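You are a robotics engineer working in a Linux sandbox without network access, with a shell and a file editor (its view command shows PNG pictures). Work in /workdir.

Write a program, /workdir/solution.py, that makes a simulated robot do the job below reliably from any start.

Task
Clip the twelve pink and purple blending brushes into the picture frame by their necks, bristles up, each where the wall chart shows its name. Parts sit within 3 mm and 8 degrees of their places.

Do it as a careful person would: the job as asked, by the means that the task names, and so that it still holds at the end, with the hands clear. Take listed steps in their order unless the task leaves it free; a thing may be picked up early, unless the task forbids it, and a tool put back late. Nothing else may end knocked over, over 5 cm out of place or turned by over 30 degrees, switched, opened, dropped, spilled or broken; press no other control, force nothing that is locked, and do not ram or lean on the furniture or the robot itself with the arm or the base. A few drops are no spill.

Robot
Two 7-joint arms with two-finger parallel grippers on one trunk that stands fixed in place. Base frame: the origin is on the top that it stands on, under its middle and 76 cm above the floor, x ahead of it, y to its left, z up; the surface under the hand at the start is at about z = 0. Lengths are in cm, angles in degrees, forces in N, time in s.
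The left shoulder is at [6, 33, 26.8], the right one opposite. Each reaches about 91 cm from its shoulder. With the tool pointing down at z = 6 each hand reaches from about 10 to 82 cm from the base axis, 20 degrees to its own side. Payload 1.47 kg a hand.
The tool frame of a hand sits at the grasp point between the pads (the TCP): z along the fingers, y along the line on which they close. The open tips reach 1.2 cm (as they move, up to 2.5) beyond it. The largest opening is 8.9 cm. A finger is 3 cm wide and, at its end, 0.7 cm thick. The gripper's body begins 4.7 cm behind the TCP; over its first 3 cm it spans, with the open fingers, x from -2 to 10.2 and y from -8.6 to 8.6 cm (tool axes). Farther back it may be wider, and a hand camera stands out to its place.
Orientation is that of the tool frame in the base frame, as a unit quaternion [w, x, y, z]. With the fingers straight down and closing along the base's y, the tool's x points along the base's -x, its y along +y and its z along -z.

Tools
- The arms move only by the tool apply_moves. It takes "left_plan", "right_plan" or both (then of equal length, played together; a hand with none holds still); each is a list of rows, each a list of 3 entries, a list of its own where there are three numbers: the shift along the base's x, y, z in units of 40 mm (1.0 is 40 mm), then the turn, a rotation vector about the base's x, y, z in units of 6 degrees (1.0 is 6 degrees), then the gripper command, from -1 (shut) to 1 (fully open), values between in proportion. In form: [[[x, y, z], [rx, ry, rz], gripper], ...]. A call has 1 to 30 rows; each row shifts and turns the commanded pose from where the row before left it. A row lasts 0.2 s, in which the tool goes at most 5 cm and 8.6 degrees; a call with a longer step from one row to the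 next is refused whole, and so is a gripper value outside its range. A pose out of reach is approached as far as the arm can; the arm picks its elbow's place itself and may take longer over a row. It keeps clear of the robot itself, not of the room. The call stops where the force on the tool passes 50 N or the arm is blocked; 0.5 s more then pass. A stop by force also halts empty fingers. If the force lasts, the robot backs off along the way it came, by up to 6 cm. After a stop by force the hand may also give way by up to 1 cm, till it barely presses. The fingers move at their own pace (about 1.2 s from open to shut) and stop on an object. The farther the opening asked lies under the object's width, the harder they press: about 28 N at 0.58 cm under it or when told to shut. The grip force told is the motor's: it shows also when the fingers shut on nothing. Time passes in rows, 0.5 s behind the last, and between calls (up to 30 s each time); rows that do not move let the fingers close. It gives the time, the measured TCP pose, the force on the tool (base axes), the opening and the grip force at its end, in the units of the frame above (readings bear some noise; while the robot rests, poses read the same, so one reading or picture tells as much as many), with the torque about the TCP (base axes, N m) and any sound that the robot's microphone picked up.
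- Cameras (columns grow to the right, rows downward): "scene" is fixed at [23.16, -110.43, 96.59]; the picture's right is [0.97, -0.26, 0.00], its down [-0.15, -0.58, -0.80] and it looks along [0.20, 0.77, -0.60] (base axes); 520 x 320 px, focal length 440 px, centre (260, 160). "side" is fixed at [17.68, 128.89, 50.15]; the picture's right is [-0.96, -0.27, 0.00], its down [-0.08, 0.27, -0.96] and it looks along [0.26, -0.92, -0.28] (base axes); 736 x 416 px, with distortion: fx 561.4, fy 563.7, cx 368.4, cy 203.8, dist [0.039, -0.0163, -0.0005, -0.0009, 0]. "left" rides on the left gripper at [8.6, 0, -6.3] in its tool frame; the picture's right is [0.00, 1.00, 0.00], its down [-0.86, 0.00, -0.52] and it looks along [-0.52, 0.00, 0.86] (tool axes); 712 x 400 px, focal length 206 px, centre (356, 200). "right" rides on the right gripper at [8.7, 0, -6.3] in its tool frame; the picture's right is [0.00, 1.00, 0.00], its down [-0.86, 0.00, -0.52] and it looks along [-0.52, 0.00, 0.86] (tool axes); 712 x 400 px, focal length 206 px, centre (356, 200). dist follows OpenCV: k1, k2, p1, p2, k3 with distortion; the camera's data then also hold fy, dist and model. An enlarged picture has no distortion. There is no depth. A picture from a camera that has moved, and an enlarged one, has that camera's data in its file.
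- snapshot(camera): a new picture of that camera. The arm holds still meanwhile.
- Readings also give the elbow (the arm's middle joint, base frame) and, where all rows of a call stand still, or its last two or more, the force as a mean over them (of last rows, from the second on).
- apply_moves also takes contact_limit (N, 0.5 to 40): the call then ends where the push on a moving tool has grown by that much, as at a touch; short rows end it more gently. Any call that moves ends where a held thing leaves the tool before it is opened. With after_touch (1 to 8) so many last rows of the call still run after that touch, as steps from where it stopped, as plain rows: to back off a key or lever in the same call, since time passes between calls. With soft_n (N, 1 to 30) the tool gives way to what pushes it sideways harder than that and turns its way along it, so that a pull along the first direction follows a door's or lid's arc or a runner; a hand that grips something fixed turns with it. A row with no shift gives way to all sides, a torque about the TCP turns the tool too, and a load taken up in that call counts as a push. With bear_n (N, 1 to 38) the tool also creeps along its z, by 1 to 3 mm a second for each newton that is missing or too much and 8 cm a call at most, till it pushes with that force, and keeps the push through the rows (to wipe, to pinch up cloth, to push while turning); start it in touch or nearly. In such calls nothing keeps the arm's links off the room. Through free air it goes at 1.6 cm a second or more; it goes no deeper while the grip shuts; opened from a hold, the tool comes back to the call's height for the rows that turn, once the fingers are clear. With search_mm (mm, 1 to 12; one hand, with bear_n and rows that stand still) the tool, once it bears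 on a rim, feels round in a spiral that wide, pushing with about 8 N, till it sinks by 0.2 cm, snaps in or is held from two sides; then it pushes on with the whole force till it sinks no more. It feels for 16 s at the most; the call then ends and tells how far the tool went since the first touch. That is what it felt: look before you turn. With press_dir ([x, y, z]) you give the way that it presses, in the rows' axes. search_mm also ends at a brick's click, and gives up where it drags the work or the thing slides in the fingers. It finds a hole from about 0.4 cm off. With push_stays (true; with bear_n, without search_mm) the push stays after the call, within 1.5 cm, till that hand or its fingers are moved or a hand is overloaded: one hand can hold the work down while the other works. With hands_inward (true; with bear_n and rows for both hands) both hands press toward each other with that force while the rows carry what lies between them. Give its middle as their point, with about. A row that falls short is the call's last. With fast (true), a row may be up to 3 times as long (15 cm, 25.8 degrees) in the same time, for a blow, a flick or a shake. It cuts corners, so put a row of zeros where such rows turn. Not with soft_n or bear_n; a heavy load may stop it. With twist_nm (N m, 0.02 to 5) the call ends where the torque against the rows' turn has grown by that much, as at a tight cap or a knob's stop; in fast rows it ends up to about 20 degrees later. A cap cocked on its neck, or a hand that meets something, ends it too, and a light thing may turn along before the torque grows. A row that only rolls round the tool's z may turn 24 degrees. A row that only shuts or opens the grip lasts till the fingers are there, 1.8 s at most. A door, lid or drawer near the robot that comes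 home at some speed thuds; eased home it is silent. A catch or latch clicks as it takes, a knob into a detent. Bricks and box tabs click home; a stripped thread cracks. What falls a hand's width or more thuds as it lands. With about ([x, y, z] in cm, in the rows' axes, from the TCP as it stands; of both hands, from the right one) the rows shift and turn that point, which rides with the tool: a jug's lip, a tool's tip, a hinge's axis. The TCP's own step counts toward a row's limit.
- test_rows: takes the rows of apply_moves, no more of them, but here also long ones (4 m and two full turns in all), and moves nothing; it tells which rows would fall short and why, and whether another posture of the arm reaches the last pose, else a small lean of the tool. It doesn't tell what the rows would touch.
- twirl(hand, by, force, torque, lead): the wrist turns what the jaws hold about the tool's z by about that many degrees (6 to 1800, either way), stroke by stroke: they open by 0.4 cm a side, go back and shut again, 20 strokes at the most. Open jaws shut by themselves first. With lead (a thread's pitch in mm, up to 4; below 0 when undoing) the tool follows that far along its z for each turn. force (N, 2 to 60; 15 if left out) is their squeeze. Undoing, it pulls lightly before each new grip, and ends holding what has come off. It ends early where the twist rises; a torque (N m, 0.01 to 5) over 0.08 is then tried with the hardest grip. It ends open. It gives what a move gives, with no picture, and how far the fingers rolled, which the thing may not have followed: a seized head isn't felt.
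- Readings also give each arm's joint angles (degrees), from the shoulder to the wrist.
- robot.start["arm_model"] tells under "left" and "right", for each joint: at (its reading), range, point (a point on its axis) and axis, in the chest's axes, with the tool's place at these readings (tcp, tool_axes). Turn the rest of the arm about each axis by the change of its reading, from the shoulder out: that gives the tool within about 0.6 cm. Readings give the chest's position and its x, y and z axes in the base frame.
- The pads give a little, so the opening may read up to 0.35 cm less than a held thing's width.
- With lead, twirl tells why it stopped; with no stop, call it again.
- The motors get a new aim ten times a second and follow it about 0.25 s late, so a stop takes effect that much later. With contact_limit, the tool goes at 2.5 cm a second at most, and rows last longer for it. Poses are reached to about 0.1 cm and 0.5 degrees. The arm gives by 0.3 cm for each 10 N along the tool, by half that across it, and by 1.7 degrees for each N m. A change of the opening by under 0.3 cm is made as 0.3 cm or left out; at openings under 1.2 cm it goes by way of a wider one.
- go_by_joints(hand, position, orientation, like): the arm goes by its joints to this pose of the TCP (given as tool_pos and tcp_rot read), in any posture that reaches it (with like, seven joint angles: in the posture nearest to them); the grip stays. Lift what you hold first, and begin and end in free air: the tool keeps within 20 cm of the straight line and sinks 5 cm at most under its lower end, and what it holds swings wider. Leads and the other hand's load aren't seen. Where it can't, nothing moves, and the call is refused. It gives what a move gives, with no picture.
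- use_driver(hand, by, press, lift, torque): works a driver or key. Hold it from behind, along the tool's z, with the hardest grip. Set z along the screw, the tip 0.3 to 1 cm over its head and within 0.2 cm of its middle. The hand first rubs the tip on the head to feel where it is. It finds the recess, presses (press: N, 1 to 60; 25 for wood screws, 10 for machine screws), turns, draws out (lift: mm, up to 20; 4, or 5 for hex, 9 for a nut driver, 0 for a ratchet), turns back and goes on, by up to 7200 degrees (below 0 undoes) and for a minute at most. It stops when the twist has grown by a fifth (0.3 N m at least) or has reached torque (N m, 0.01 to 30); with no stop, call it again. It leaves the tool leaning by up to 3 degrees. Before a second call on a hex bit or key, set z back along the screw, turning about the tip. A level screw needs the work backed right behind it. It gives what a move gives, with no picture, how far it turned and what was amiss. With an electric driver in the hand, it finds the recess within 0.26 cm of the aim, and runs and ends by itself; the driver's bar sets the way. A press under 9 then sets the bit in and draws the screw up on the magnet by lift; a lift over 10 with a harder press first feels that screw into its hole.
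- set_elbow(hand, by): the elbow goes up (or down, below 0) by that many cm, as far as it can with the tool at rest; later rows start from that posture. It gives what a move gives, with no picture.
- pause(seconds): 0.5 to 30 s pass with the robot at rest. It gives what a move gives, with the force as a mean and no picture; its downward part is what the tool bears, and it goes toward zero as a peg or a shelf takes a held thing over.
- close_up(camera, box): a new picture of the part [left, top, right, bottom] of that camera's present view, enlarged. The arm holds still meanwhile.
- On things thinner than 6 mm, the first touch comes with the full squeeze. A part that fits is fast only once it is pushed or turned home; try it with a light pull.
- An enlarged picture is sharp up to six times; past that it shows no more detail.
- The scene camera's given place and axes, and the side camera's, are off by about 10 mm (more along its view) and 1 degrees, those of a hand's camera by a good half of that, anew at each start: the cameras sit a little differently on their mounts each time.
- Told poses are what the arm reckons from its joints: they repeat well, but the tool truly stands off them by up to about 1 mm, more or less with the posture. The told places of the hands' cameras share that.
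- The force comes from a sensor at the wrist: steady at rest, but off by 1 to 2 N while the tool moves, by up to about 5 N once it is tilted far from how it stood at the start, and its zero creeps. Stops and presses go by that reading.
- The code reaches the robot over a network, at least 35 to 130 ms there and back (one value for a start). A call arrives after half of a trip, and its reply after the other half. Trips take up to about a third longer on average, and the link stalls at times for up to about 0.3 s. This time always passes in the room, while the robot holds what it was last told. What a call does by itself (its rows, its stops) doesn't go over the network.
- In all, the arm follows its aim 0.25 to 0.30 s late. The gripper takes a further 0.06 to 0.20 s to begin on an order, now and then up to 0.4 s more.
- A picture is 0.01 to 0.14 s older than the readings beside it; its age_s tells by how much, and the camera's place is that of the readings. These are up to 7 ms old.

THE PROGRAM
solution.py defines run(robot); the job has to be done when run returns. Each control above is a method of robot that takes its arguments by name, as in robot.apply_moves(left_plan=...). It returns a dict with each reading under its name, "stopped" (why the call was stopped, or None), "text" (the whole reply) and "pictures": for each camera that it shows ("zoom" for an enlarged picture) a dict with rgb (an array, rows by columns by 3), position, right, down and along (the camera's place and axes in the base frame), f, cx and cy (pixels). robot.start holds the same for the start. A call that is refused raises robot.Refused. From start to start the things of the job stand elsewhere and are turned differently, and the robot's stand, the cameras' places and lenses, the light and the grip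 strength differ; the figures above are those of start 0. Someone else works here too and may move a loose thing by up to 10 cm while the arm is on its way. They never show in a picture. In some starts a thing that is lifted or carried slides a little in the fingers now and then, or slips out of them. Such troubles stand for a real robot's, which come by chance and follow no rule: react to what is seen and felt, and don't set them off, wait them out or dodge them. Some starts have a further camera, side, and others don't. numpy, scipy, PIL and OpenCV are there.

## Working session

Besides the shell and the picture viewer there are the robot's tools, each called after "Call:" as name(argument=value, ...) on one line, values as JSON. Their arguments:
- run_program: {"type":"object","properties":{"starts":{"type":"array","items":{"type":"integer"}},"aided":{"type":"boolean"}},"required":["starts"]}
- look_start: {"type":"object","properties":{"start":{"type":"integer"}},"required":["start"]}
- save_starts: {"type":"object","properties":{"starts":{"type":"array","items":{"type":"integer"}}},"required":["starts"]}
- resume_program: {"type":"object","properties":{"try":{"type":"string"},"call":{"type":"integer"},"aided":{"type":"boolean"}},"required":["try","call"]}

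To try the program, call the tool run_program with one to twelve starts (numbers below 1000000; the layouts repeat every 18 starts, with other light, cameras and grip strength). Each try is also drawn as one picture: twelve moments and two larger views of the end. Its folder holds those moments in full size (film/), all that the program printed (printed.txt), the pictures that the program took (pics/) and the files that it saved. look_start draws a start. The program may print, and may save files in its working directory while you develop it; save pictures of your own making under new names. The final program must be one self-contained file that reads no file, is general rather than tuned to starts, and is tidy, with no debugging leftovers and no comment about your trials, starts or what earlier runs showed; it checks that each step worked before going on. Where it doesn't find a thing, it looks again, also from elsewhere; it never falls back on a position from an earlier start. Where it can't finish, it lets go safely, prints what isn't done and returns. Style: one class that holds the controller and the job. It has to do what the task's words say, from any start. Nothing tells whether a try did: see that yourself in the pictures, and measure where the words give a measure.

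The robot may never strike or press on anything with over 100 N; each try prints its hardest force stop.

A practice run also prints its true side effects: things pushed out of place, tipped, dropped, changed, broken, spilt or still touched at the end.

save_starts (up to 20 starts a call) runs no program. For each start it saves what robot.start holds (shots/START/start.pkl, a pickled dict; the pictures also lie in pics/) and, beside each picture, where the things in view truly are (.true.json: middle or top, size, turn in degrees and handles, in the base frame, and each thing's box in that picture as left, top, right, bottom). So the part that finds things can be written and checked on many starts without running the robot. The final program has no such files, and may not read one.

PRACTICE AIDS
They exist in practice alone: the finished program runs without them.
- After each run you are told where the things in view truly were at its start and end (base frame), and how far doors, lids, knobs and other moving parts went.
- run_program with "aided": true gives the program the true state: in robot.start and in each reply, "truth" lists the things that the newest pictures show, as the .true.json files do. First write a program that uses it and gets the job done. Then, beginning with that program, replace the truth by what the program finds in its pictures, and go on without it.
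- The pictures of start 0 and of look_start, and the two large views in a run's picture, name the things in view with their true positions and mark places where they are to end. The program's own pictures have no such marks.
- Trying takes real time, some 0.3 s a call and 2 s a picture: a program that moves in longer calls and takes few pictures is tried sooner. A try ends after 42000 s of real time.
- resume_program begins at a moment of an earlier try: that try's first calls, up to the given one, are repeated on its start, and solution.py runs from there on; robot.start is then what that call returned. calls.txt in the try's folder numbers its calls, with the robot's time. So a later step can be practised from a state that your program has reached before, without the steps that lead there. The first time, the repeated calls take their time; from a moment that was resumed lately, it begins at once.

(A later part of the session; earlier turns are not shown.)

```bash
cd /workdir; cat src/4_reading.py src/5_job.py
```

```text
    # ---------------------------------------------------------------- chart and labels

    def printed_area(self, view):
        """Points on the rays through the corners of the largest printed area in a view."""
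        pixels = np.dstack(np.indices(view.rgb.shape[:2])[::-1])
        rays = np.dstack([(pixels - view.centre) / view.f, np.ones(pixels.shape[:2])]) @ view.axes.T
        points = view.position + 25 * rays
        grey = cv2.GaussianBlur(view.rgb.min(-1).astype(np.float32), (0, 0), 0.8)
        ink = grey < 0.9 * cv2.morphologyEx(grey, cv2.MORPH_CLOSE, np.ones((9, 9), np.uint8))
        ink = (ink & self.visible(view, points, 0.3)).astype(np.uint8)
        lines = cv2.morphologyEx(ink, cv2.MORPH_OPEN, np.ones((1, 51), np.uint8))
        ink[cv2.dilate(lines, np.ones((5, 25), np.uint8)) > 0] = 0
        for step, size in ((cv2.MORPH_CLOSE, 21), (cv2.MORPH_OPEN, 31)):
            ink = cv2.morphologyEx(ink, step, np.ones((size, size), np.uint8))
        count, _, stats, _ = cv2.connectedComponentsWithStats(ink)
        if count < 2:
            return None
        left, top, width, height, _ = stats[1 + stats[1:, 4].argmax()]
        low, high = np.maximum([left - 10, top - 10], 0), np.minimum([left + width + 10, top + height + 10], PICTURE - 1)
        return points[[low[1], high[1]], [low[0], high[0]]]

    @staticmethod
    def chart_cells(view):
        """Upright pictures of the chart's twelve cells in reading order; None unless all of them show."""
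        image = np.ascontiguousarray(view.rgb[::-1, ::-1])
        grey = cv2.GaussianBlur(image.mean(-1).astype(np.float32), (0, 0), 0.7)
        shade = grey / np.maximum(cv2.morphologyEx(grey, cv2.MORPH_CLOSE, np.ones((7, 7), np.uint8)), 1)
        for level in (0.9, 0.93, 0.86, 0.95, 0.8):
            count, labels, stats, _ = cv2.connectedComponentsWithStats((shade > level).astype(np.uint8), None, 4)
            quads = []
            for k in np.flatnonzero((stats[:, 4] > 2500) & (stats[:, 3] > 1.4 * stats[:, 2])):
                hull = cv2.convexHull(np.argwhere(labels == k)[:, ::-1].astype(np.float32))[:, 0]
                quad = hull[(hull @ np.array([[-1, 1, 1, -1], [-1, -1, 1, 1]])).argmax(0)]
                whole = (quad > 1).all() and (quad < PICTURE - 2).all()
                if k and whole and cv2.contourArea(quad) > 0.88 * cv2.contourArea(hull):
                    quads.append(quad)
            areas = np.array([cv2.contourArea(quad) for quad in quads])
            if len(quads) == 12 and areas.min() > 0.5 * areas.max():
                quads.sort(key=lambda quad: quad[:, 1].mean())
                quads = [q for row in (quads[:6], quads[6:]) for q in sorted(row, key=lambda quad: quad[:, 0].mean())]
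                flat = np.float32([[3, 3], [157, 3], [157, 357], [3, 357]])
                return [cv2.warpPerspective(image, cv2.getPerspectiveTransform(quad, flat), (160, 360),
                                            flags=cv2.INTER_CUBIC).astype(np.float32) for quad in quads]
        return None

    @staticmethod
    def trimmed(ink):
        """One line of lettering, cut to its letters and scaled to a standard height."""
        rows = np.flatnonzero(ink.mean(1) > 0.35 * np.percentile(ink.mean(1), 80))
        ink = ink[rows[0]:rows[-1] + 1]
        columns = np.flatnonzero(ink.max(0) > 0.5)
        if len(columns) < 2:
            return np.zeros((LETTER, LETTER), np.float32)
        ink = ink[:, columns[0]:columns[-1] + 1]
        return cv2.resize(ink, (max(round(ink.shape[1] * LETTER / len(ink)), 1), LETTER), interpolation=cv2.INTER_AREA)

    def name_in(self, cell):
        """The name in a cell of the chart, set in one line."""
        white = np.median(np.r_[cell[20:220, 15:40], cell[20:220, 120:145]], (0, 1))
        dark = 1 - (cell / white).max(-1)[238:355, 4:156]
        ink = np.clip(dark / np.percentile(dark, 97), 0, 1)
        bands = np.flatnonzero(np.diff(np.r_[0, (ink[:, 6:-6] > 0.6).sum(1) > 5, 0])).reshape(-1, 2)
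        parts = []
        for top, bottom in bands[bands[:, 1] - bands[:, 0] > 10]:
            parts += [self.trimmed(ink[top:bottom]), np.zeros((LETTER, LETTER // 2), np.float32)]
        return np.hstack(parts[:-1]) if parts else None

    def lettering(self, view, pose):
        """The band along a brush's handle that has the most upright strokes, which is its label's lettering."""
        along, across = np.meshgrid(np.arange(-7.4, 0.4, 0.02), np.arange(0.7, -0.71, -0.02))
        width, thickness, middle = (np.interp(along, HANDLE[:, 0], HANDLE[:, k]) for k in (1, 2, 3))
        height = middle + thickness * np.sqrt(np.maximum(1 - (across / (width + 1e-6)) ** 2, 0))
        image = cv2.GaussianBlur(self.sample(view, to_base(pose, np.dstack([along, across, height]))), (0, 0), 0.6)
        ink = cv2.morphologyEx(image, cv2.MORPH_TOPHAT, np.ones((1, 25), np.uint8)).min(-1) * (np.abs(across) < width)
        rows, columns = np.indices(ink.shape)
        options = [self.pick(ink, np.dstack([columns, rows + lean * (columns - 170)]))
                   for lean in np.arange(-0.07, 0.071, 0.01)]
        strokes = np.array([np.sqrt(np.abs(np.diff(option)) + 0.5).mean(1) for option in options])
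        sums = np.cumsum(strokes, 1)
        merits = [(2 * (sums[:, 3 + size:-3] - sums[:, 3:-3 - size]) - (sums[:, 6 + size:] - sums[:, :-6 - size])
                   - (size - 6) * np.percentile(strokes, 20)) / np.sqrt(size) for size in range(18, 27)]
        size = int(np.argmax([merit.max() for merit in merits]))
        option, top = np.unravel_index(merits[size].argmax(), merits[size].shape)
        band = options[option][top + 4:top + 22 + size]
        return cv2.resize(band, (round(band.shape[1] * LETTER / len(band)), LETTER), interpolation=cv2.INTER_AREA)

    @staticmethod
    def likeness(label, name):
        """How well a name shows in a line of lettering, up to 1, with the widths of its letters left free."""
        def columns(line):
            line = cv2.GaussianBlur(np.pad(line, ((0, 0), (6, 6))), (0, 0), 1.0)
            patches = np.vstack([line[:, k:k + line.shape[1] - 8] for k in range(0, 9, 2)]).T
            patches = patches - patches.mean(1, keepdims=True)
            size = np.linalg.norm(patches, axis=1, keepdims=True)
            return patches / np.hypot(size, 0.1 * np.percentile(size, 80) + 1e-6)

        alike = columns(name) @ columns(label).T
        straight, stayed = np.zeros(alike.shape[1]), np.zeros(alike.shape[1])
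        for row in alike:
            before = np.r_[-1e3, -1e3, np.maximum(straight, stayed)]
            straight, stayed = row + np.maximum(before[1:-1], before[:-2] - 0.4), row + straight - 0.4
        return straight.max() / len(alike)

    # ---------------------------------------------------------------- frame and table

    def top_view(self, views):
        """A map of the table, each point taken from the view that sees it most steeply, as shares of its white."""
        image, steepest = np.zeros(TABLE.shape, np.float32), np.zeros(TABLE.shape[:2])
        for view in views:
            steep = -unit(TABLE - view.position)[..., 2] * self.visible(view, TABLE, 0.4)
            colours = self.sample(view, TABLE)
            seen = colours[steep > 0.6]
            white = np.median(seen[seen.sum(1) >= np.percentile(seen.sum(1), 50)], 0)
            take = steep > np.maximum(steepest, 0.5)
            image[take], steepest[take] = colours[take] / white, steep[take]
        return image

    def frame_in(self, view):
        """The rough pose of the frame's inside, a light rectangle ringed by black, in a view from high up."""
        top = self.top_view([view]).max(-1)
        light = np.where(top > 0, np.clip(6 * top - 2.7, -1, 1), 0).astype(np.float32)
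        depths = np.array([-0.7, -0.4, -0.15, 0.15, 0.4, 0.7])
        best = (-np.inf, None)
        for yaw in range(-44, 45, 2):
            cells = np.round(frame_edge(depths) @ turn([yaw, 0, 0]).T / CELL).astype(int) + 110
            kernel = np.zeros((221, 221), np.float32)
            np.add.at(kernel, (cells[..., 0], cells[..., 1]), -np.sign(depths)[:, None])
            score = cv2.filter2D(light, -1, kernel, borderType=cv2.BORDER_CONSTANT)
            if score.max() > best[0]:
                best = (score.max(), np.r_[TABLE[np.unravel_index(score.argmax(), score.shape)][:2], BACKING, yaw, 0, 0])
        return best[1]

    def fit_frame(self, view, frame):
        """Draws the frame's inner edge to where a view first turns dark. None if it doesn't lie there."""
        image = np.log(view.rgb.max(-1).astype(np.float32) + 12)
        edge, beyond = frame_edge([0, 1])
        normals, depths = beyond - edge, np.linspace(-1.5, 1.5, 121)
        rows = np.c_[normals[:, :2], np.radians(np.cross(edge, normals)[:, 2])]
        for reach in (1.2, 0.6, 0.4):
            lines = to_base(frame, edge[:, None] + normals[:, None] * depths[:, None])
            drop = cv2.filter2D(self.pick(image, self.project(view, lines)), -1, np.sign(np.r_[6:-7:-1])[None] / 6)
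            crest = (drop > 0.3) & (drop >= np.roll(drop, 1, 1)) & (drop >= np.roll(drop, -1, 1)) & (abs(depths) < reach)
            clear = crest.any(1) & self.visible(view, lines[:, ::30], 0.4).all(1)
            if min(clear[:100].sum(), clear[100:200].sum()) < 15:
                return None
            offsets = depths[crest.argmax(1)][clear]
            x, y, yaw = least_squares(lambda change: np.r_[rows[clear] @ change - offsets, 0.1 * change], np.zeros(3),
                                      loss='cauchy', f_scale=reach / 4).x
            frame = compose(frame, np.array([x, y, 0, yaw, 0, 0]))
        return frame if np.median(np.abs(offsets)) < 0.2 else None

    def room_in(self, top):
        """A map of how far each point of the table is from what wasn't seen, or lies on it and is no loose brush."""
        tints = self.tints(200 * top, 1.0)
        slope = np.linalg.norm(np.dstack(np.gradient(tints, axis=(0, 1))), axis=-1)
        bare = (slope < 0.04) & (top.min(-1) > 0.55) & (np.ptp(top, axis=-1) < 0.15)
        for brush in self.brushes:
            bare |= off_line(brush.pose, TABLE) < 2.4
        bare[[0, -1]] = bare[:, [0, -1]] = False
        return cv2.distanceTransform(bare.astype(np.uint8), cv2.DIST_L2, 5) * CELL

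    def floor_at(self, place):
        """The height of what a brush lies on at this place."""
        inside = self.frame is not None and (
            np.abs(to_local(self.frame, place)[:2]) < np.array(FRAME_INSIDE) / 2).all()
        return BACKING if inside else 0.0

    def clip_near(self, view, pose, radius):
        """The pose of the clip that a view shows near this one, and the share of its edges that show."""
        normals = unit(np.cross(CLIP_DIRECTIONS, CLIP_POINTS - to_local(pose, view.position)))
        for reach, step, yaws in ((radius, 0.06, [0]), (0.08, 0.02, np.arange(-4, 4.1, 0.5))):
            span = np.arange(-reach, reach + step / 2, step)
            poses = pose + np.array(list(product(span, span, [0], yaws, [0], [0])))
            scores = self.edge_support(view, poses, CLIP_POINTS, normals, len(yaws) == 1).mean(1)
            pose = poses[scores.argmax()]
        return pose, scores.max()

    def clips_in(self, view, x):
        """The poses, in the frame's axes, of the clips that a view shows in a row about x, from left to right."""
        found = [self.clip_near(view, compose(self.frame, np.array([x, y, 0, 0, 0, 0])), 1.2) for y in range(-11, 12)]
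        clips = []
        for pose, score in sorted(found, key=lambda clip: -clip[1]):
            clip = compose(invert(self.frame), pose)
            if score > 0.4 and all(abs(clip[1] - other[1]) > 2.5 for other in clips):
                clips.append(clip)
        return sorted(clips, key=lambda clip: -clip[1])
    # ---------------------------------------------------------------- getting to know the scene

    def read_chart(self):
        """Reads the twelve cells of the chart on the wall ahead."""
        for hand, x, y, z in (('right', 48, 2, 30), ('left', 48, 12, 30), ('right', 50, -8, 32), ('left', 42, 4, 34)):
            self.make_room(hand, np.array([x, y]))
            if not self.travel(hand, np.array([x, y, z, 0, -68, 0.0])):
                continue
            area = self.printed_area(self.snapshot(hand))
            cells = None if area is None else self.chart_cells(self.close_up(hand, area))
            self.names = [self.name_in(cell) for cell in cells or []]
            if self.names and all(name is not None for name in self.names):
                return
        raise RuntimeError('the chart could not be read')

    def calibrate(self, hand):
        """Finds how a hand's camera sits on its mount, from views of its side of the table. Gives these views."""
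        views, side = [], SIDE[hand]
        for shift in (0, -6, 6):
            self.make_room(hand, np.array([32, (28 + shift) * side]))
            for x, y, z, yaw, pitch in SURVEY:
                if self.travel(hand, np.array([x, (y + shift) * side, z, yaw * side, pitch, 0.0])):
                    views.append(self.snapshot(hand))
            mount = self.solve_mount(views)
            if mount is not None:
                self.mount[hand] = mount
                return [self.correct(view, mount) for view in views]
        raise RuntimeError(f'the {hand} camera could not be calibrated')

    def nearer_hand(self, place):
        return min(SIDE, key=lambda hand: np.linalg.norm(place[:2] - self.shoulder(hand)))

    def find_frame(self, hand):
        """Looks for the frame from above. Gives the view."""
        places = [np.array([46.0, y]) for y in (4, -8, 16)]
        for place in places if self.frame is None else [self.frame] + places:
            view = self.look_at(hand, place, 38)
            frame = self.fit_frame(view, self.frame_in(view)) if view else None
            if frame is not None:
                self.frame = frame
                return view
        raise RuntimeError('the frame was not found')

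    def find_clips(self):
        """Finds the two rows of six clips, each of which lies about where the necks of a row of brushes come."""
        hand = self.nearer_hand(self.frame)
        width = FRAME_INSIDE[1] / 2 - 1
        for x in NECK + np.array([1, -1]) * FRAME_INSIDE[0] / 4:
            for ahead, height in ((4, 18), (8, 20), (-3, 17), (2, 23)):
                view = self.look_at(hand, to_base(self.frame, [x + ahead, 0, 0]), height)
                frame = self.fit_frame(view, self.frame) if view else None
                if frame is None:
                    continue
                self.frame = frame
                view = self.close_up(hand, to_base(self.frame, corners([x - 3, x + 3], [-width, width], [0])))
                row = self.clips_in(view, x)
                if len(row) == 6:
                    self.clips += row
                    break
            else:
                raise RuntimeError('the clips were not found')

    def read_label(self, view, pose):
        """How well the label of a brush at this pose matches each cell of the chart."""
        label = self.lettering(view, pose)
        return np.array([self.likeness(label, name) for name in self.names])

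    def name_of(self, brush):
        """The cell of the chart whose name a brush's label gives; None if it gives none clearly."""
        if brush.reading is None:
            return None
        second, best = np.sort(brush.reading)[-2:]
        return int(brush.reading.argmax()) if best > min(self.legible, max(second + 0.13, 0.55)) else None

    def named(self, index):
        """The loose brush whose label gives the name in this cell of the chart."""
        brushes = [brush for brush in self.brushes if self.name_of(brush) == index]
        return max(brushes, key=lambda brush: brush.reading[index], default=None)

    def seated_pose(self, index):
        return compose(compose(self.frame, self.clips[index]), np.array([-NECK, SEAT, BRUSH_AXIS, 0, 0, 0]))

    def note_brushes(self, view, place, radius):
        """Brings the list of loose brushes up to date with what a view shows about a place."""
        def shown(pose):
            axis = to_base(pose, grid(np.linspace(-7.5, 7.5, 7), [-1, 1], 0))
            return np.abs(pose[:2] - place[:2]).max() < radius and self.visible(view, axis).all()

        found = [brush for brush in self.brushes_in(view, place, radius) if shown(brush.pose) and not any(
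            self.overlap(brush.pose, self.seated_pose(index)) for index in self.clipped)]
        for old, new in product(self.brushes, found):
            if same_place(old.pose, new.pose):
                new.reading, new.failed = old.reading, old.failed
        self.brushes = found + [old for old in self.brushes if not shown(old.pose) and not any(
            self.overlap(old.pose, new.pose) for new in found)]

    def look_around(self, place, height, radius=14):
        """Looks for brushes that lie flat about a place, and reads the labels of those that are new."""
        hand = self.nearer_hand(place)
        view = self.look_at(hand, place, height)
        if view is None:
            return None
        self.note_brushes(view, place, radius)
        for brush in self.brushes:
            if brush.reading is None and np.abs(brush.pose[:2] - place[:2]).max() < radius:
                label = to_base(brush.pose, corners([-7.5, 0.5], [-1, 1], [0.4]))
                if self.visible(view, label).all():
                    brush.reading = self.read_label(self.close_up(hand, label), brush.pose)
        return view

    def prepare(self):
        self.read_chart()
        views = self.calibrate('right') + self.calibrate('left')
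        views.append(self.find_frame('right'))
        self.find_clips()
        for side, x in product(SIDE.values(), (-9, -25)):
            views.append(self.look_around(self.frame[:2] + [x, 31 * side], 28))
        self.free = self.room_in(self.top_view([view for view in views if view]))
        readings = [brush.reading for brush in self.brushes if brush.reading is not None]
        self.legible = max(0.84 * np.median(np.max(readings, 0)), 0.6) if readings else 0.64
        self.last_seen = [self.named(index) for index in range(len(self.clips))]

    # ---------------------------------------------------------------- looking for a brush

    def follow(self, index, place, height):
        """Looks about a place for a clip's brush, and moves on till it lies flat in the middle of the view."""
        for _ in range(4):
            self.look_around(place, height)
            brush = self.named(index)
            if brush is None or (height < 25 and np.linalg.norm(brush.pose[:2] - place[:2]) < 3):
                return brush
            place, height = brush.pose, 22
        return None

    def examine(self, place, points, height, radius):
        """The brushes about a place, however they lie, from close-ups of these points from three sides."""
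        hand, views = self.nearer_hand(place), []
        for offset in np.array([[2, 8, 0], [-6, 0, 0], [2, -8, 0]]) @ turn([self.bearing(hand, place), 0, 0]).T:
            if self.go_above(hand, place[:2] + offset[:2], height):
                views.append(self.close_up(hand, points))
        return self.tumbled_in(views, place, radius) if len(views) > 1 else []

    def lies_flat(self, pose):
        return abs(pose[2] - self.floor_at(pose[:3]) - BRUSH_AXIS) < 0.3 and abs(pose[4]) < 2 and abs(pose[5]) < 15

    def search(self, index, place):
        """Looks about a place for a clip's brush that may have tumbled, going by its colour if its label is hidden."""
        def unlike(brush):
            change = brush.colour - self.last_seen[index].colour
            return np.linalg.norm(change - 0.6 * change.mean())

        def likely(brushes):
            others = [self.seated_pose(other) for other in self.clipped] + [
                brush.pose for brush in self.brushes if self.name_of(brush) not in (index, None)]
            brushes = [b for b in brushes if unlike(b) < 0.7 and not any(same_place(b.pose, pose) for pose in others)]
            return sorted(brushes, key=lambda brush: unlike(brush) - 2 * brush.quality)

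        area = corners(place[0] + np.array([-15, 15]), place[1] + np.array([-15, 15]), [1])
        for rough in likely(self.examine(place, area, 24, 14))[:3]:
            for brush in likely(self.examine(rough.pose, around(rough.pose, 9.5, 4), 19, 3))[:1]:
                if self.lies_flat(brush.pose) or self.at_clip(index, brush.pose):
                    brush = self.follow(index, brush.pose, 22)
                if brush and brush.quality > 0.4:
                    same = [old for old in self.brushes if same_place(old.pose, brush.pose)]
                    brush.failed = [grasp for old in same for grasp in old.failed]
                    self.brushes = without(self.brushes, *same) + [brush]
                    return brush
        return None

    def find(self, index, doubtful):
        """The brush that belongs in a clip, freshly seen, or None. If `doubtful`, it may no longer lie flat."""
        last = self.last_seen[index] = self.named(index) or self.last_seen[index]
        start = (last.pose if last else self.frame)[:2]
        brush = None if doubtful else self.follow(index, start, 22) or self.follow(index, start, 30)
        for other in self.brushes:
            if not brush and self.name_of(other) is None:
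                other.reading = None
        places = corners([24, 38, 52], [-44, -22, 0, 22, 44], [0])[:, :2]
        for place in [start, *sorted(places, key=lambda place: np.linalg.norm(place - start))]:
            if not brush and last and np.linalg.norm(place - start) < 24:
                brush = self.search(index, place)
            brush = brush or self.follow(index, place, 30)
        self.last_seen[index] = brush or last
        return brush
```

```bash
cd /workdir; cat src/6_handling.py
```

```text
    # ---------------------------------------------------------------- taking and laying down

    def obstacles(self, brush):
        """Points of the other brushes, the frame and the clips near a brush."""
        span = np.arange(-10, 10, 0.15)
        x, y, _ = to_local(self.frame, brush.pose[:3])
        frame = grid(x + span, y + span, 0.0).reshape(-1, 3)
        frame[:, 2] = rim_height(frame)
        for clip in self.clips:
            frame[(np.abs(frame[:, :2] - clip[:2] + [0, 0.1]) < [0.4, 1.0]).all(1), 2] = 1.0
        frame = frame[(np.abs(frame[:, :2]) < np.array(FRAME_INSIDE) / 2 + RIM_WIDTH).all(1)]
        others = [other.pose for other in without(self.brushes, brush)] + [self.seated_pose(k) for k in self.clipped]
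        return np.vstack([to_base(self.frame, frame)] + [
            to_base(pose, SURFACE) for pose in others if np.linalg.norm(pose[:2] - brush.pose[:2]) < 18])

    def fingers_at(self, brush, grasp, obstacles):
        """For a grasp: the tool's pose, the opening, and the least room that this leaves beside a finger."""
        along, yaw, pitch = grasp
        middle = np.r_[to_base(brush.pose, [along, 0, 0]), brush.pose[3:5], 0]
        corner = turn([yaw, pitch, 0]) @ [1.5 * np.sign(pitch), 0, -FINGER_TIP]
        tool = compose(middle, np.r_[[0, 0, TIP_HEIGHT - BRUSH_AXIS] - corner, yaw, pitch, 0])

        def beside(points):
            x, y, z = to_local(tool, points).T
            near = (np.abs(x) < 1.65) & (z > -FINGER_TIP)
            return y[near], np.where(z[near] + FINGER_TIP > 1.3, 1.4, FINGER_THICKNESS)

        own, _ = beside(to_base(brush.pose, SURFACE))
        y, thickness = beside(obstacles)
        gaps = np.array([np.min((-y - thickness)[y <= 0], initial=9) + own.min(),
                         np.min((y - thickness)[y > 0], initial=9) - own.max()])
        low, high = np.array([own.min(), own.max()]) + np.clip(gaps / 2, 0.08, 0.45) * [-1, 1]
        return compose(tool, np.array([0, (low + high) / 2, 0, 0, 0, 0])), high - low, gaps.min() / 2

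    def choose_grasp(self, hand, brush, grasps):
        """The handiest grasp that is in reach and least like those that have failed on a brush as it lies."""
        obstacles, options = self.obstacles(brush), []
        handy = 0 if 45 < -SIDE[hand] * brush.pose[5] < 135 else 180      # so that one pass turns it upright
        for grasp in grasps:
            tool, _, room = self.fingers_at(brush, grasp, obstacles)
            along, yaw, pitch = grasp
            cost = 0.1 * abs(along - GRIP) if grasp in CLIPPING_GRASPS else (
                1 + 0.05 * abs(along) + 0.02 * abs(pitch) + 0.1 * (yaw != handy))
            cost += 2 * max(0.3 - room, 0) + 10 * (room < 0.1) + 20 * brush.failed.count(grasp)
            cost += sum(1 + (abs(pitch) == abs(failed[2])) for failed in brush.failed if abs(along - failed[0]) < 1.1)
            options.append((cost, grasp, tool))
        for margin, (_, grasp, tool) in product((1.5, 0), sorted(options, key=lambda option: option[0])):
            nearer = tool + np.r_[margin * unit(self.shoulder(hand) - tool[:2]), 0, 0, 0, 0]
            if self.reaches(hand, *self.route(hand, backed(tool, *VIEWING), CRUISE), tool, nearer):
                return grasp
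        raise RuntimeError('the brush is out of reach')

    def take(self, hand, brush, grasps):
        """Takes hold of a brush as it lies, after a close look at it."""
        grasp = self.choose_grasp(hand, brush, grasps)
        brush.failed.append(grasp)
        tool, self.grip[hand], _ = self.fingers_at(brush, grasp, self.obstacles(brush))
        require(self.travel(hand, backed(tool, *VIEWING)), 'the hand did not get above the brush')
        view = self.close_up(hand, around(brush.pose, width=4))
        pose, quality = self.fit_level(view, brush.pose)
        require(quality > 0.25, 'the brush is no longer where it was')
        brush.pose = pose
        for other in self.brushes:
            if other is not brush and np.linalg.norm(other.pose[:2] - pose[:2]) < 6:
                refined, quality = self.fit([view], other.pose, 0.15 * LEVEL)
                other.pose = refined if quality > 0.35 else other.pose
        tool, opening, _ = self.fingers_at(brush, grasp, self.obstacles(brush))
        if abs(opening - self.grip[hand]) > 0.3:
            self.set_grip(hand, opening)
        self.move(hand, backed(tool, 4.5), backed(tool, 1.6))
        if not self.move(hand, backed(tool, -0.35 * brush.tumbled), stride=0.2, contact_limit=3):
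            self.move(hand, backed(self.pose(hand), 0.1))
        if self.pose(hand)[2] > tool[2] + 0.35 or not 0.3 < self.set_grip(hand, 0) < 2.8:
            self.set_grip(hand, opening)
            self.move(hand, backed(tool, 4.5))
            raise RuntimeError('the fingers did not get the brush')
        self.brushes = without(self.brushes, brush)
        brush.origin = np.r_[brush.pose[:2], brush.pose[2] - BRUSH_AXIS, brush.pose[3], 0, 0]
        self.note_hold(hand, brush, grasp)

    def note_hold(self, hand, brush, grasp):
        """Notes how a brush sits in the fingers, which have drawn it into line and turned it flat or on edge."""
        brush.hand, brush.grasp, brush.held = hand, grasp, compose(invert(self.pose(hand)), brush.pose)
        brush.held[[1, 3]] = 0, grasp[1]
        if brush.tumbled and grasp[0] < NECK:
            between = np.interp(grasp[0] + np.linspace(-1.5, 1.5, 7), HANDLE[:, 0], HANDLE[:, 1:3].sum(1)).max()
            on_edge, roll = self.now[hand + '_opening'] < between - 0.05, brush.held[5]
            brush.held[5] = np.copysign(90, roll) if on_edge else 180 * (abs(roll) > 90)
        self.carried = brush

    def let_go(self, hand):
        """Opens just wide enough to free the carried brush, and backs off."""
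        brush, self.carried = self.carried, None
        brush.reading, brush.failed = None, []
        self.brushes.append(brush)
        self.set_grip(hand, max(self.now[hand + '_opening'] + 0.7, 1.8))
        self.move(hand, backed(self.pose(hand), 3.5), backed(self.pose(hand), *VIEWING), stride=2.0)

    def free_spots(self, hand, side):
        """Poses for the carried brush on the bare table, the handiest first; with a side other than 0, on that side."""
        spots = corners(np.arange(16, 62, 2), np.arange(-56, 57), [-90, -45, -20, 0, 20, 45, 90])
        middles, ways = spots[:, :1] + 1j * spots[:, 1:2], np.exp(1j * np.radians(spots[:, 2:]))
        lines = middles + ways * np.linspace(-6.5, 6.5, 7)
        lines = np.dstack([lines.real, lines.imag, np.zeros(lines.shape)])
        in_frame = to_local(self.frame, lines)[..., :2]
        room = np.min([self.pick(self.free, (lines - TABLE[0, 0])[..., 1::-1] / CELL),
                       (np.abs(in_frame) - np.array(FRAME_INSIDE) / 2).max(-1) - RIM_WIDTH,
                       *(off_line(other.pose, lines) - 1.2 for other in self.brushes)], (0, 2))
        grasps = middles + ways * [GRIP, self.carried.grasp[0]]
        reach = {name: np.abs(grasps - complex(*self.shoulder(name))) for name in SIDE}
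        nearest = np.min([np.abs(grasps), *reach.values()], (0, 2))       # to the trunk and the shoulders
        cost = (np.linalg.norm(spots[:, :2] - self.carried.pose[:2], axis=1) + 0.05 * np.abs(spots[:, 2])
                + 15 * np.maximum(3.2 - room, 0) + 5 * np.maximum(28 - nearest, 0)
                + 2 * np.maximum(reach[hand].max(1) - 58, 0))
        good = (room > 2.2) & (nearest > 22) & (reach[hand].max(1) < 68) & (side * in_frame[:, 3, 1] >= 3 * abs(side))
        chosen = []
        for x, y, yaw in spots[good][cost[good].argsort()]:
            if len(chosen) < 5 and all(np.hypot(x - other[0], y - other[1]) > 4 for other in chosen):
                chosen.append(np.array([x, y, 0, yaw, 0, 0]))
        return chosen

    def tool_over(self, spot):
        """The tool's pose that sets the carried brush down on a spot, as flat and upright as the hand can lean."""
        held = self.carried.held
        tool = compose(spot + [0, 0, 0, 0, 0, held[5] * (abs(held[5]) > 20)], invert(held))
        tool[4:] = np.clip(tool[4:], [-25, -20], [55, 20])
        tips = corners([-1.5, 1.5], [-1.7, 1.7], [-FINGER_TIP])
        return raised(tool, spot[2] + tool[2] - to_base(tool, np.r_[to_base(held, SURFACE), tips])[:, 2].min())

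    def lay_down(self, hand, index):
        """Lays the carried brush on a free spot for the hand that is to clip it, or failing that wherever it can."""
        side = self.side_of(index) * (abs(self.carried.held[5]) < 45)
        mouths = [compose(self.seated_pose(k), np.array([0, MOUTH - SEAT - 0.2, -BRUSH_AXIS, 0, 0, 0]))
                  for k in range(index, index + abs(side) + (side > 0))]
        spots = self.free_spots(hand, side) + mouths + self.free_spots(hand, 0) + [self.carried.origin]
        for direct, spot in product((True, False), spots) if self.rise(hand, CARRY) else []:
            tool = self.tool_over(spot)
            above = raised(tool, tool[2] + 3)
            if direct and not self.reaches(hand, *self.route(hand, above, CARRY), tool):
                continue
            self.make_room(hand, spot)
            if self.travel(hand, above, CARRY):
                self.move(hand, raised(tool, tool[2] - 0.3), stride=0.3, contact_limit=4)
                if self.pose(hand)[2] < tool[2] + 1.2:
                    return self.let_go(hand)
        return self.set_down_here()

    def set_down_here(self):
        """Lowers the carried brush until it touches something, and lets go of it."""
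        hand = self.carried.hand
        self.move(hand, raised(self.pose(hand), FINGER_TIP), stride=0.3, contact_limit=4)
        self.let_go(hand)

    def pass_over(self, giver):
        """Turns the carried brush by a quarter or a half turn, by passing it between hands that lean to each other."""
        taker, brush = OTHER[giver], self.carried
        along, yaw, _ = brush.grasp
        grasp = (along + 4.7 if along <= -3 else min(GRIP, along - 4.5), yaw, 0)
        lean = 90 if abs(brush.held[5]) > 135 else 50
        upright = {hand: np.array([MEETING[0], 16 * SIDE[hand], MEETING[1], 180, 0, 0]) for hand in SIDE}
        leaning = {hand: upright[hand] + np.array([0, -6, 0, 0, 0, lean]) * SIDE[hand] for hand in SIDE}
        require(self.rise(giver, CARRY), 'the brush could not be lifted')
        self.release_frame(taker)
        self.grip[taker] = 4.5
        for hand in (taker, giver):
            self.make_room(hand, upright[hand] + [0, 14 * SIDE[hand], 0, 0, 0, 0])
            require(self.travel(hand, upright[hand]), 'the hands did not get to each other')
        try:
            require(self.move(giver, leaning[giver], backed(leaning[giver], -8)), 'the brush could not be held out')
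            tool = backed(np.r_[to_base(brush.pose, [grasp[0], 0, 0]), leaning[taker][3:]], FINGER_TIP - 0.8)
            require(self.move(taker, backed(tool, 8), backed(tool, 3)) and self.move(taker, tool, contact_limit=4)
                    and self.set_grip(taker, 0) > 0.3, 'the other hand did not get the brush')
            self.note_hold(taker, brush, grasp)
        finally:
            holder = brush.hand
            self.set_grip(OTHER[holder], 4.5)
            for hand in (OTHER[holder], holder):
                self.move(hand, backed(self.pose(hand), 6), upright[hand])

    # ---------------------------------------------------------------- holding the frame

    def hold_frame(self, hand, index):
        """Presses the rim down on this hand's side, in line with a clip, so that clipping won't shove the frame."""
        if self.holder == (hand, index // 6) and self.now[hand + '_force'][2] > 0.6 * HOLD_DOWN:
            return
        self.find_frame(hand)
        side = SIDE[hand]
        spot = compose(self.frame, np.array([self.clips[index][0], side * (FRAME_INSIDE[1] / 2 + 2.2),
                                             RIM - BACKING + FINGER_TIP, -90 * side, min(-12 * side, 0), 0]))
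        self.grip[hand] = 0.0
        require(self.travel(hand, raised(spot, spot[2] + 1.5)), 'the hand did not get above the rim')
        self.holder = (hand, index // 6)
        self.move(hand, raised(spot, spot[2] - 1.2), stride=0.2, contact_limit=3)
        require(abs(self.pose(hand)[2] - spot[2]) < 0.9, 'the rim was not felt')
        self.call('apply_moves', **{hand + '_plan': [self.row(hand)] * 4}, bear_n=HOLD_DOWN, push_stays=True,
                  press_dir=[0, 0, -1])
        require(self.now[hand + '_force'][2] > 0.6 * HOLD_DOWN, 'the frame is not held')

    def release_frame(self, hand):
        if self.holder and self.holder[0] == hand:
            self.holder = None
            self.rise(hand, CRUISE)

    # ---------------------------------------------------------------- clipping

    def neck_error(self, index, pose):
        """How far a brush at this pose is from sitting in a clip: along, across, in height and in yaw."""
        clip = compose(self.frame, self.clips[index])
        neck = to_local(clip, to_base(pose, [NECK, 0, 0])) - [0, SEAT, BRUSH_AXIS]
        return np.r_[neck, wrap(pose[3] - clip[3])]

    def is_seated(self, index, pose, slack):
        along, across, _, yaw = self.neck_error(index, pose)
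        return np.hypot(along, across) < slack and abs(yaw) < 15 * slack

    def at_clip(self, index, pose):
        """Whether a brush at this pose has its neck under a clip's tongue, so that it must not be lifted."""
        along, across, height, yaw = self.neck_error(index, pose)
        return -1.2 < along < 3.5 and -1.35 < across < 0.6 and height < 0.4 and abs(yaw) < 40 and abs(pose[5]) < 30

    def tool_for_neck(self, index, across):
        """The tool's pose that has the carried brush's neck lowest at this place across a clip.

        Near the rim the brush is tilted, so that it and the fingertips just clear the slope.
        """
        brush, clip = self.carried, self.clips[index]
        outside = self.now[brush.hand + '_opening'] / 2 + FINGER_THICKNESS + 0.05
        tips = to_local(brush.held, corners([-1.5, 1.5], [-outside, -1, 1, outside], [-FINGER_TIP - 0.05]))
        points = np.r_[SURFACE[SURFACE[:, 2] < 0.3][::3], tips] - [NECK, 0, 0]
        neck, tilts = to_base(clip, [0, across, 0]), corners([0, -2, -4], np.arange(0, 5), np.arange(0, -21, -2))
        angles = tilts + [0.7 * clip[3], 0, 0]
        placed = points @ turn(angles).transpose(0, 2, 1) + neck
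        heights = (rim_height(placed) - placed[..., 2]).max(1) + 0.04
        best = (heights + np.abs(tilts) @ [0.02, 0.02, 0.004]).argmin()
        pose = compose(np.r_[neck[:2], heights[best], angles[best]], np.array([-NECK, 0, 0, 0, 0, 0]))
        return compose(compose(self.frame, pose), invert(brush.held))

    def sight(self, hand, index, brush):
        """Measures a brush and its clip in one picture, and shifts the frame with the clip. Gives how well it fits."""
        view = self.close_up(hand, around(brush.pose, width=4))
        expected = compose(self.frame, self.clips[index])
        clip, share = self.clip_near(view, expected, 1.2)
        if share < 0.24:
            self.release_frame(OTHER[hand])
            raise RuntimeError('the clip is not where it was')
        self.frame[:2] += clip[:2] - expected[:2]
        pose, quality = self.fit([view], brush.pose, LEVEL)
        if quality < 0.4:
            other, better = self.fit_level(view, brush.pose, 4.5)
            pose, quality = (other, better) if better > quality + 0.05 else (pose, quality)
        require(quality > 0.2, 'the brush does not sit as it should')
        along = to_local(pose, brush.pose[:3])[0]
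        if brush is self.carried:
            # The fingers hide much of the handle, so a small shift along it is more likely an error of the fit.
            pose = compose(pose, np.array([along * (abs(along) < 0.5), 0, 0, 0, 0, 0]))
            brush.held = compose(invert(self.pose(hand)), pose)
        brush.pose = pose
        require(abs(along) < 0.9, 'the brush has shifted along its length')
        return quality

    def feel_neck(self, hand, index):
        """Touches the top of the tongue with the neck, which tells how far the brush has tipped in the fingers."""
        brush, tool = self.carried, self.tool_for_neck(index, 0.25)
        height = tool[2] + ON_TONGUE
        self.move(hand, raised(tool, height + 1.8))
        self.move(hand, raised(tool, height - 0.5), stride=0.15, contact_limit=2.5)
        tip = np.degrees((self.pose(hand)[2] - height) / (NECK - brush.grasp[0]))
        require(-4 < tip < 11, 'the brush has tipped too far in the fingers')
        brush.held = compose(brush.held, about(np.array([brush.grasp[0], 0, 0]), [0, tip, 0]))

    def bring_to_clip(self, hand, index):
        """Carries the brush to its clip and sets it down before the mouth."""
        require(self.rise(hand, CARRY), 'the brush could not be lifted')
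        hover = self.tool_for_neck(index, MOUTH) + [0, -0.7, 3, 0, 0, 0]
        require(self.travel(hand, hover, CARRY), 'the hand did not get above the clip')
        self.sight(hand, index, self.carried)
        self.feel_neck(hand, index)
        here, mouth = self.pose(hand), self.tool_for_neck(index, MOUTH)
        clear = max(here[2], mouth[2]) + 0.8
        self.move(hand, raised(here, clear), raised(mouth, clear), stride=1.0)
        self.move(hand, mouth, stride=0.2, contact_limit=2.5)
        require(self.pose(hand)[2] < mouth[2] + 0.25, 'something is in the way before the clip')

    def seat(self, hand, index):
        """Slides the neck of the carried brush under the tongue until it is seen to sit in its place, and lets go."""
        brush = self.carried
        try:
            self.sight(hand, index, brush)
            for _ in range(5):
                across = SEAT + self.neck_error(index, brush.pose)[1]
                stops = [stop for stop in (MOUTH, -1.2, -0.8, -0.4) if stop > across - 0.2] + [SEAT + 0.03]
                path = [self.tool_for_neck(index, stop) for stop in stops]
                moved = self.move(hand, *path, stride=0.15, contact_limit=12)
                self.sight(hand, index, brush)
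                if not moved or self.is_seated(index, brush.pose, 0.14):
                    break
        finally:
            if self.carried:
                self.let_go(hand)

    def inspect(self, hand, index, slack):
        """Looks at a brush that has been let go in a clip. It counts as clipped only if it sits in its place."""
        brush = self.last_seen[index]
        brush.pose = np.r_[brush.pose[:2], BACKING + BRUSH_AXIS, brush.pose[3], 0, 0]
        self.clipped.discard(index)
        self.brushes = without(self.brushes, brush) + [brush]
        seen = self.sight(hand, index, brush) > 0.3
        require(seen and self.is_seated(index, brush.pose, slack), 'the brush does not sit in its place')
        self.brushes = without(self.brushes, brush)
        self.clipped.add(index)

    # ---------------------------------------------------------------- the job

    def hand_at(self, place):
        """The hand on whose side of the frame's middle a place is."""
        return 'left' if to_local(self.frame, place[:3])[1] > 0 else 'right'

    def side_of(self, index):
        """The side whose hand has to fill a clip so that the other has room to hold the frame; 0 if either can."""
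        y = self.clips[index][1] + (MOUTH + SEAT) / 2
        return int(np.sign(y)) if abs(y) > 5 else 0

    def advance(self, index, brush):
        """Clips a brush in if it lies handy for that, or else lays it so that it does."""
        hand, at_clip = self.hand_at(brush.pose), self.at_clip(index, brush.pose)
        direct = SIDE[hand] != -self.side_of(index) and not brush.tumbled
        if direct:
            self.hold_frame(OTHER[hand], index)
        else:
            self.make_room(hand, brush.pose)
        self.take(hand, brush, CLIPPING_GRASPS * (not brush.tumbled) + (NUDGING_GRASPS if at_clip else OTHER_GRASPS))
        if direct and (at_clip or brush.grasp in CLIPPING_GRASPS):
            if not at_clip:
                require(self.now[hand + '_opening'] > 1.6, 'the brush does not lie flat in the fingers')
                self.bring_to_clip(hand, index)
            self.seat(hand, index)
            self.inspect(hand, index, 0.26)
        else:
            for _ in range(2):
                if abs(brush.held[5]) > 45 and brush.grasp[2] == 0:
                    self.pass_over(brush.hand)
            self.lay_down(brush.hand, index)

    def fill(self, index):
        """Works at one clip until its brush sits in it, or some attempts have gone by. True if nothing went wrong."""
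        smooth, doubtful = True, False
        for _ in range(7):
            try:
                brush = self.find(index, doubtful)
                if brush is None:
                    print(f'Clip {index + 1}: its brush was not found.')
                    break
                self.advance(index, brush)
                doubtful = abs(brush.pose[5]) > 20
            except (RuntimeError, self.robot.Refused) as trouble:
                print(f'Clip {index + 1}: {trouble}.')
                smooth, doubtful = False, True
            if self.carried:
                self.attempt('Laying the brush down', self.lay_down, self.carried.hand, index)
            if index in self.clipped:
                return smooth
        return False

    def check_all(self):
        """Looks closely at each of the clipped brushes once more."""
        hand = self.nearer_hand(self.frame)
        self.find_frame(hand)
        for index in sorted(self.clipped):
            pose = self.last_seen[index].pose = self.seated_pose(index)
            tool = compose(pose, np.array([GRIP, 0, FINGER_TIP - BRUSH_AXIS, 180, 0, 0]))
            self.make_room(hand, pose)
            require(self.travel(hand, backed(tool, *VIEWING)), 'the frame could not be looked over')
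            self.attempt(f'Clip {index + 1}', self.inspect, hand, index, 0.3)

    def do_job(self):
        """Fills each row from left to right, so that the room before each mouth is free, with few changes of hands."""
        self.prepare()
        rounds, hand = [0] * len(self.clips), 'left'

        def hand_for(index):
            brush = self.named(index)
            return self.hand_at(brush.pose) if brush else None

        def next_clips():
            rows = [[k for k in range(first, first + 6) if k not in self.clipped and rounds[k] < 3] for first in (0, 6)]
            return [row[0] for row in rows if row]

        while next_clips():
            index = min(next_clips(), key=lambda index: (rounds[index], hand_for(index) != hand))
            hand = hand_for(index)
            rounds[index] += 1
            if not self.fill(index) or not next_clips():
                self.attempt('Looking over the frame', self.check_all)

    def attempt(self, topic, step, *arguments, **options):
        """Takes a step, and tells what went wrong if it fails."""
        try:
            step(*arguments, **options)
        except (RuntimeError, self.robot.Refused) as trouble:
            print(f'{topic}: {trouble}.')

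    def run(self):
        self.attempt('Stopped early', self.do_job)
        if self.carried:
            self.attempt('Letting go', self.set_down_here)
        for hand in SIDE:
            self.attempt(f'The {hand} hand is not clear', self.park, hand)
        missing = [index + 1 for index in range(12) if index not in self.clipped]
        print(f'Not done: clips {missing}.' if missing else 'All twelve brushes are clipped in.')
```

```bash
cd /workdir; cat src/dev_tail.py; cat src/trace.txt; echo; cat tmp/roll.py; cat tmp/inject.py; ls runs | tail -20; cat lg.sh
```

```text
import pickle, time, traceback, sys, os
np.set_printoptions(suppress=True, precision=2, linewidth=220)
T0 = time.time(); cv2.setNumThreads(1)
LOG = open('log.txt', 'w')
def log(*a):
    print(*a, file=LOG, flush=True)

class Dev(BrushRack):
    def __init__(s, robot):
        super().__init__(robot); s.views = []; s.true = None; s.n = 0
    def call(s, name, **kw):
        s.n += 1; q0 = s.now.get(kw.get('hand', 'left') + '_joint angles')
        r = super().call(name, **kw) if not s.carried else s.call2(name, kw)
        if r.get('truth') is not None: s.true = r['truth']
        if r['stopped'] and ('as much as was asked' not in str(r['stopped']) or kw.get('contact_limit', 0) > 5): log('   STOP', s.now['clock'], name, str(r['stopped'])[:260])
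        if name == 'go_by_joints': log('   BY JOINTS', kw['hand'], np.round(kw['position'], 1), np.round(s.now[kw['hand'] + '_joint angles']))
        if name == 'set_elbow': log('   ELBOW', s.now['clock'], kw['hand'], np.round(q0), np.round(s.now[kw['hand'] + '_joint angles']))
        for k in r:
            if 'sound' in k and r[k]: log('   SOUND', s.now['clock'], r[k])
        return r
    def call2(s, name, kw):
        try: return super().call(name, **kw)
        except RuntimeError:
            log('   SLIP', s.now['clock'], s.now['stopped'], s.pose('left'), s.pose('right')); raise
    def view_of(s, hand, picture):
        v = super().view_of(hand, picture)
        f = sys._getframe(2); v.tag = f.f_code.co_name + '<' + f.f_back.f_code.co_name
        v.hand = hand; v.truth = s.true; v.clock = s.now['clock']; v.k = len(s.views); v.joints = s.now[hand + '_joint angles']
        v.carried = None if s.carried is None else {k: np.copy(x) for k, x in vars(s.carried).items() if isinstance(x, np.ndarray)}
        v.frame = np.copy(s.frame)
        s.views.append(v)
        if len(s.views) > 12: s.views[-12].edges = None
        if s.free is not None:
            for o in s.views[:-12]:
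                if o.rgb.ndim == 3: o.rgb = cv2.imencode('.png', o.rgb)[1]
        return v
    def reaches(s, hand, *poses):
        t = s.robot.test_rows(**{hand + '_plan': s.rows(hand, poses, 25, 45)})['text']
        if 'fall short' in t and sys._getframe(1).f_code.co_name != 'choose_grasp': log('   SHORT', sys._getframe(1).f_code.co_name, hand, s.pose(hand).round(), poses[-1].round(), t[:200].replace('\n', ' '))
        return 'fall short' not in t
    def move(s, hand, *poses, **o):
        r = super().move(hand, *poses, **o)
        if not r and not s.now['stopped'] and sys._getframe(2).f_code.co_name != 'release_frame': log('   MISS', sys._getframe(1).f_code.co_name, hand, poses[-1].round(1), s.pose(hand).round(1), np.round(s.now[hand + '_joint angles']), s.now['text'][:150].replace('\n', ' '))
        return r
    def tb(s):
        return np.array([(*t['centre'], t['yaw'], t['tilt']) for t in s.true or [] if t['name'] == 'blending brush']).reshape(-1, 5)
    def dump(s):
        out = []
        for v in s.views:
            d = dict(vars(v)); d['edges'] = None; d['rgb'] = cv2.imencode('.png', v.rgb)[1] if v.rgb.ndim == 3 else v.rgb; out.append(d)
        plain = lambda L: [vars(b) for b in L]
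        pickle.dump(dict(views=out, mount=s.mount, names=s.names, frame=s.frame, clips=s.clips, free=s.free,
                         brushes=plain(s.brushes)), open('dev.pkl', 'wb'))

    def sight(s, hand, index, brush):
        f0 = s.frame.copy()
        q = super().sight(hand, index, brush)
        log('      sight', s.neck_error(index, brush.pose), 'frame+', (s.frame - f0)[:2], 'held', brush.held, 'op', s.now[hand + '_opening'], 'F', s.now[hand + '_force'], 'Fh', s.now[OTHER[hand] + '_force'], 'q', np.round(s.q, 2))
        s.err(brush.pose); return q
    def clip_near(s, *a):
        r = super().clip_near(*a); s.q = [r[1], 0]; return r
    def advance(s, index, brush):
        if getattr(s, 'troubles', 0) >= getattr(s, 'patience', 25): raise KeyError('too many troubles')
        try: super().advance(index, brush)
        except RuntimeError as e:
            s.troubles = getattr(s, 'troubles', 0) + 1; log(f"  {s.now['clock']:.0f}s v{len(s.views)-1} TROUBLE {e}"); raise
    def fill(s, index):
        r = super().fill(index)
        log(f"{s.now['clock']:.0f}s [{time.time() - T0:.0f}] v{len(s.views) - 1} FILL {index} {index in s.clipped} frame", s.frame)
        return r
    def let_go(s, hand):
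        log('      let go', hand, s.carried.pose, np.round(s.now[hand + '_joint angles'])); super().let_go(hand)
    def note_hold(s, hand, brush, grasp):
        super().note_hold(hand, brush, grasp)
        if brush.tumbled: log('      hold', hand, grasp, 'held', brush.held, 'op', s.now[hand + '_opening'])
    def examine(s, place, points, height, radius):
        r = super().examine(place, points, height, radius)
        log(f"    {s.now['clock']:.0f}s v{len(s.views)-1} examine", place[:2], radius, [(b.pose.round(1).tolist(), round(float(b.quality), 2)) for b in r if radius < 5 or not s.lies_flat(b.pose) and b.quality > 0.4])
        if radius < 5:
            for b in r: s.err(b.pose, 'exam')
        return r
    def fit(s, *a):
        r = super().fit(*a); s.q = [getattr(s, 'q', [0])[0], r[1]]; return r
    def feel_neck(s, hand, index):
        h = s.carried.held.copy()
        try: super().feel_neck(hand, index)
        finally:
            if s.carried: log('      tip', (s.carried.held - h)[4].round(2), 'F', s.now[hand + '_force'], 'tool', s.pose(hand), 'q', np.round(s.now[hand + '_joint angles']))
    def err(s, pose, tag=''):
        t = s.tb()
        if len(t):
            c = to_base(pose, [0, 0, 0.62]); k = np.linalg.norm(t[:, :3] - c, axis=1).argmin()
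            log('         true', tag, t[k], 'seen-true', np.r_[c - t[k, :3], wrap(pose[3] - t[k, 3])])
    def take(s, hand, brush, g):
        super().take(hand, brush, g); log(f"   {s.now['clock']:.0f}s v{len(s.views)-1} take", hand, brush.pose, brush.grasp, 'op', s.now[hand + '_opening'], 'q', np.round(s.q[1], 2)); s.err(brush.pose, 'take')

def traced(name):
    f = getattr(BrushRack, name)
    def g(s, *a, **k):
        def short(x):
            if isinstance(x, SimpleNamespace): return f'v{x.k}' if hasattr(x, 'k') else 'B' + str(getattr(x, 'pose', ''))
            if isinstance(x, (list, tuple)): return '[' + ','.join(short(y) for y in x[:7]) + ']'
            if isinstance(x, np.ndarray) and x.size > 20: return 'A'
            if isinstance(x, (float, np.floating)): return f'{x:.2f}'
            return str(x)
        s.depth = getattr(s, 'depth', 0) + 1
        try: r = getattr(super(Dev, s), name)(*a, **k)
        except Exception as e:
            log(' ' * s.depth + f"{s.now['clock']:.0f}s v{len(s.views) - 1} {name} FAILED {e}"); raise
        finally: s.depth -= 1
        log(' ' * s.depth + f"{s.now['clock']:.0f}s [{time.time() - T0:.0f}] v{len(s.views) - 1} {name}({', '.join(short(x) for x in a)}) -> {short(r)}")
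        return r
    setattr(Dev, name, g)
for n in TRACE: traced(n)

def run(robot):
    d = Dev(robot); t = time.time()
    try:
        d.run()
    except Exception:
        traceback.print_exc(file=sys.stdout); log(traceback.format_exc())
    finally:
        log('mount', d.mount, 'frame', d.frame)
        if d.clips: log('clips', np.array([compose(d.frame, c) for c in d.clips])[:, [0, 1, 3]].ravel())
        for b in d.brushes: log('loose', b.pose, round(b.quality, 2), None if b.reading is None else (int(b.reading.argmax()), np.sort(b.reading)[-2:]))
        print('real', round(time.time() - t), 'clock', d.now['clock'], 'views', len(d.views), 'calls', d.n)
        d.dump()
pass_over search check_all set_down_here

_take = Dev.take
def _rolled(s, hand, brush, g):
    _take(s, hand, brush, g)
    if not hasattr(s, 'todo'):
        s.rng = np.random.default_rng(int(abs(s.robot.start['pictures']['scene']['position'][0]) * 1000))
        s.todo = {int(s.rng.choice([0, 6])), int(s.rng.choice([4, 5, 10, 11])), int(s.rng.choice([2, 3, 8, 9]))}
    index = [k for k, b in enumerate(s.last_seen) if b is brush][0]
    if index in s.todo and not s.at_clip(index, brush.pose):
        s.todo.discard(index)
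        s.rise(hand, 12); spot = s.free_spots(hand, 0)[0]; tool = raised(s.tool_over(spot), 12)
        s.travel(hand, tool, 12); roll = float(s.rng.choice([-1, 1]) * s.rng.uniform(50, 75))
        s.move(hand, tool + [0, 0, -2, 0, 0, roll]); s.carried = None
        s.set_grip(hand, 5); brush.pose = compose(s.pose(hand), brush.held); s.move(hand, backed(s.pose(hand), 5), tool + [0, 0, 3, 0, 0, 0])
        log('   INJECT', s.now['clock'], index, brush.pose)
        raise RuntimeError('the brush slipped (injected)')
Dev.take = _rolled
Dev.patience = 14

_call = Dev.call
def _inject(s, name, **kw):
    if not hasattr(s, 'rng'): s.rng = np.random.default_rng(int(abs(s.robot.start['pictures']['scene']['position'][0]) * 1000)); s.drops = 0
    b = s.carried
    if b and name == 'apply_moves' and 'contact_limit' not in kw and sys._getframe(2).f_code.co_name == 'travel' or b and name == 'apply_moves' and sys._getframe(3).f_code.co_name == 'travel':
        plan = kw.get(b.hand + '_plan')
        if plan and len(plan) > 4 and s.drops < 7 and s.rng.random() < 0.4:
            k = int(s.rng.integers(1, len(plan) - 2)); s.drops += 1
            s.carried = None; g = 2 * (s.now[b.hand + '_opening'] + 1.2) / WIDE_OPEN - 1
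            _call(s, name, **{b.hand + '_plan': plan[:k] + [r[:2] + [g] for r in plan[k:k + 3]]})
            b.pose = compose(s.pose(b.hand), b.held); s.grip[b.hand] = 3.0
            log('   INJECT', s.now['clock'], b.pose)
            raise RuntimeError('the brush slipped (injected)')
    return _call(s, name, **kw)
Dev.call = _inject
019_start58
019_start59
019_start65
020_start72
020_start73
020_start75
020_start77
020_start83
021_start101
021_start90
021_start93
021_start95
022_start114
022_start115
022_start118
022_start123
023_start127
023_start131
023_start134
023_start137
#!/bin/bash
# lg.sh RUN from to : condensed log
grep -v "^ *true\|sight\|tip \|SOUND" runs/$1/log.txt | sed -n "$2,$3p" | sed 's/  */ /g; s/\[ /[/g; s/ \]/]/g' | cut -c1-${4:-190}
```

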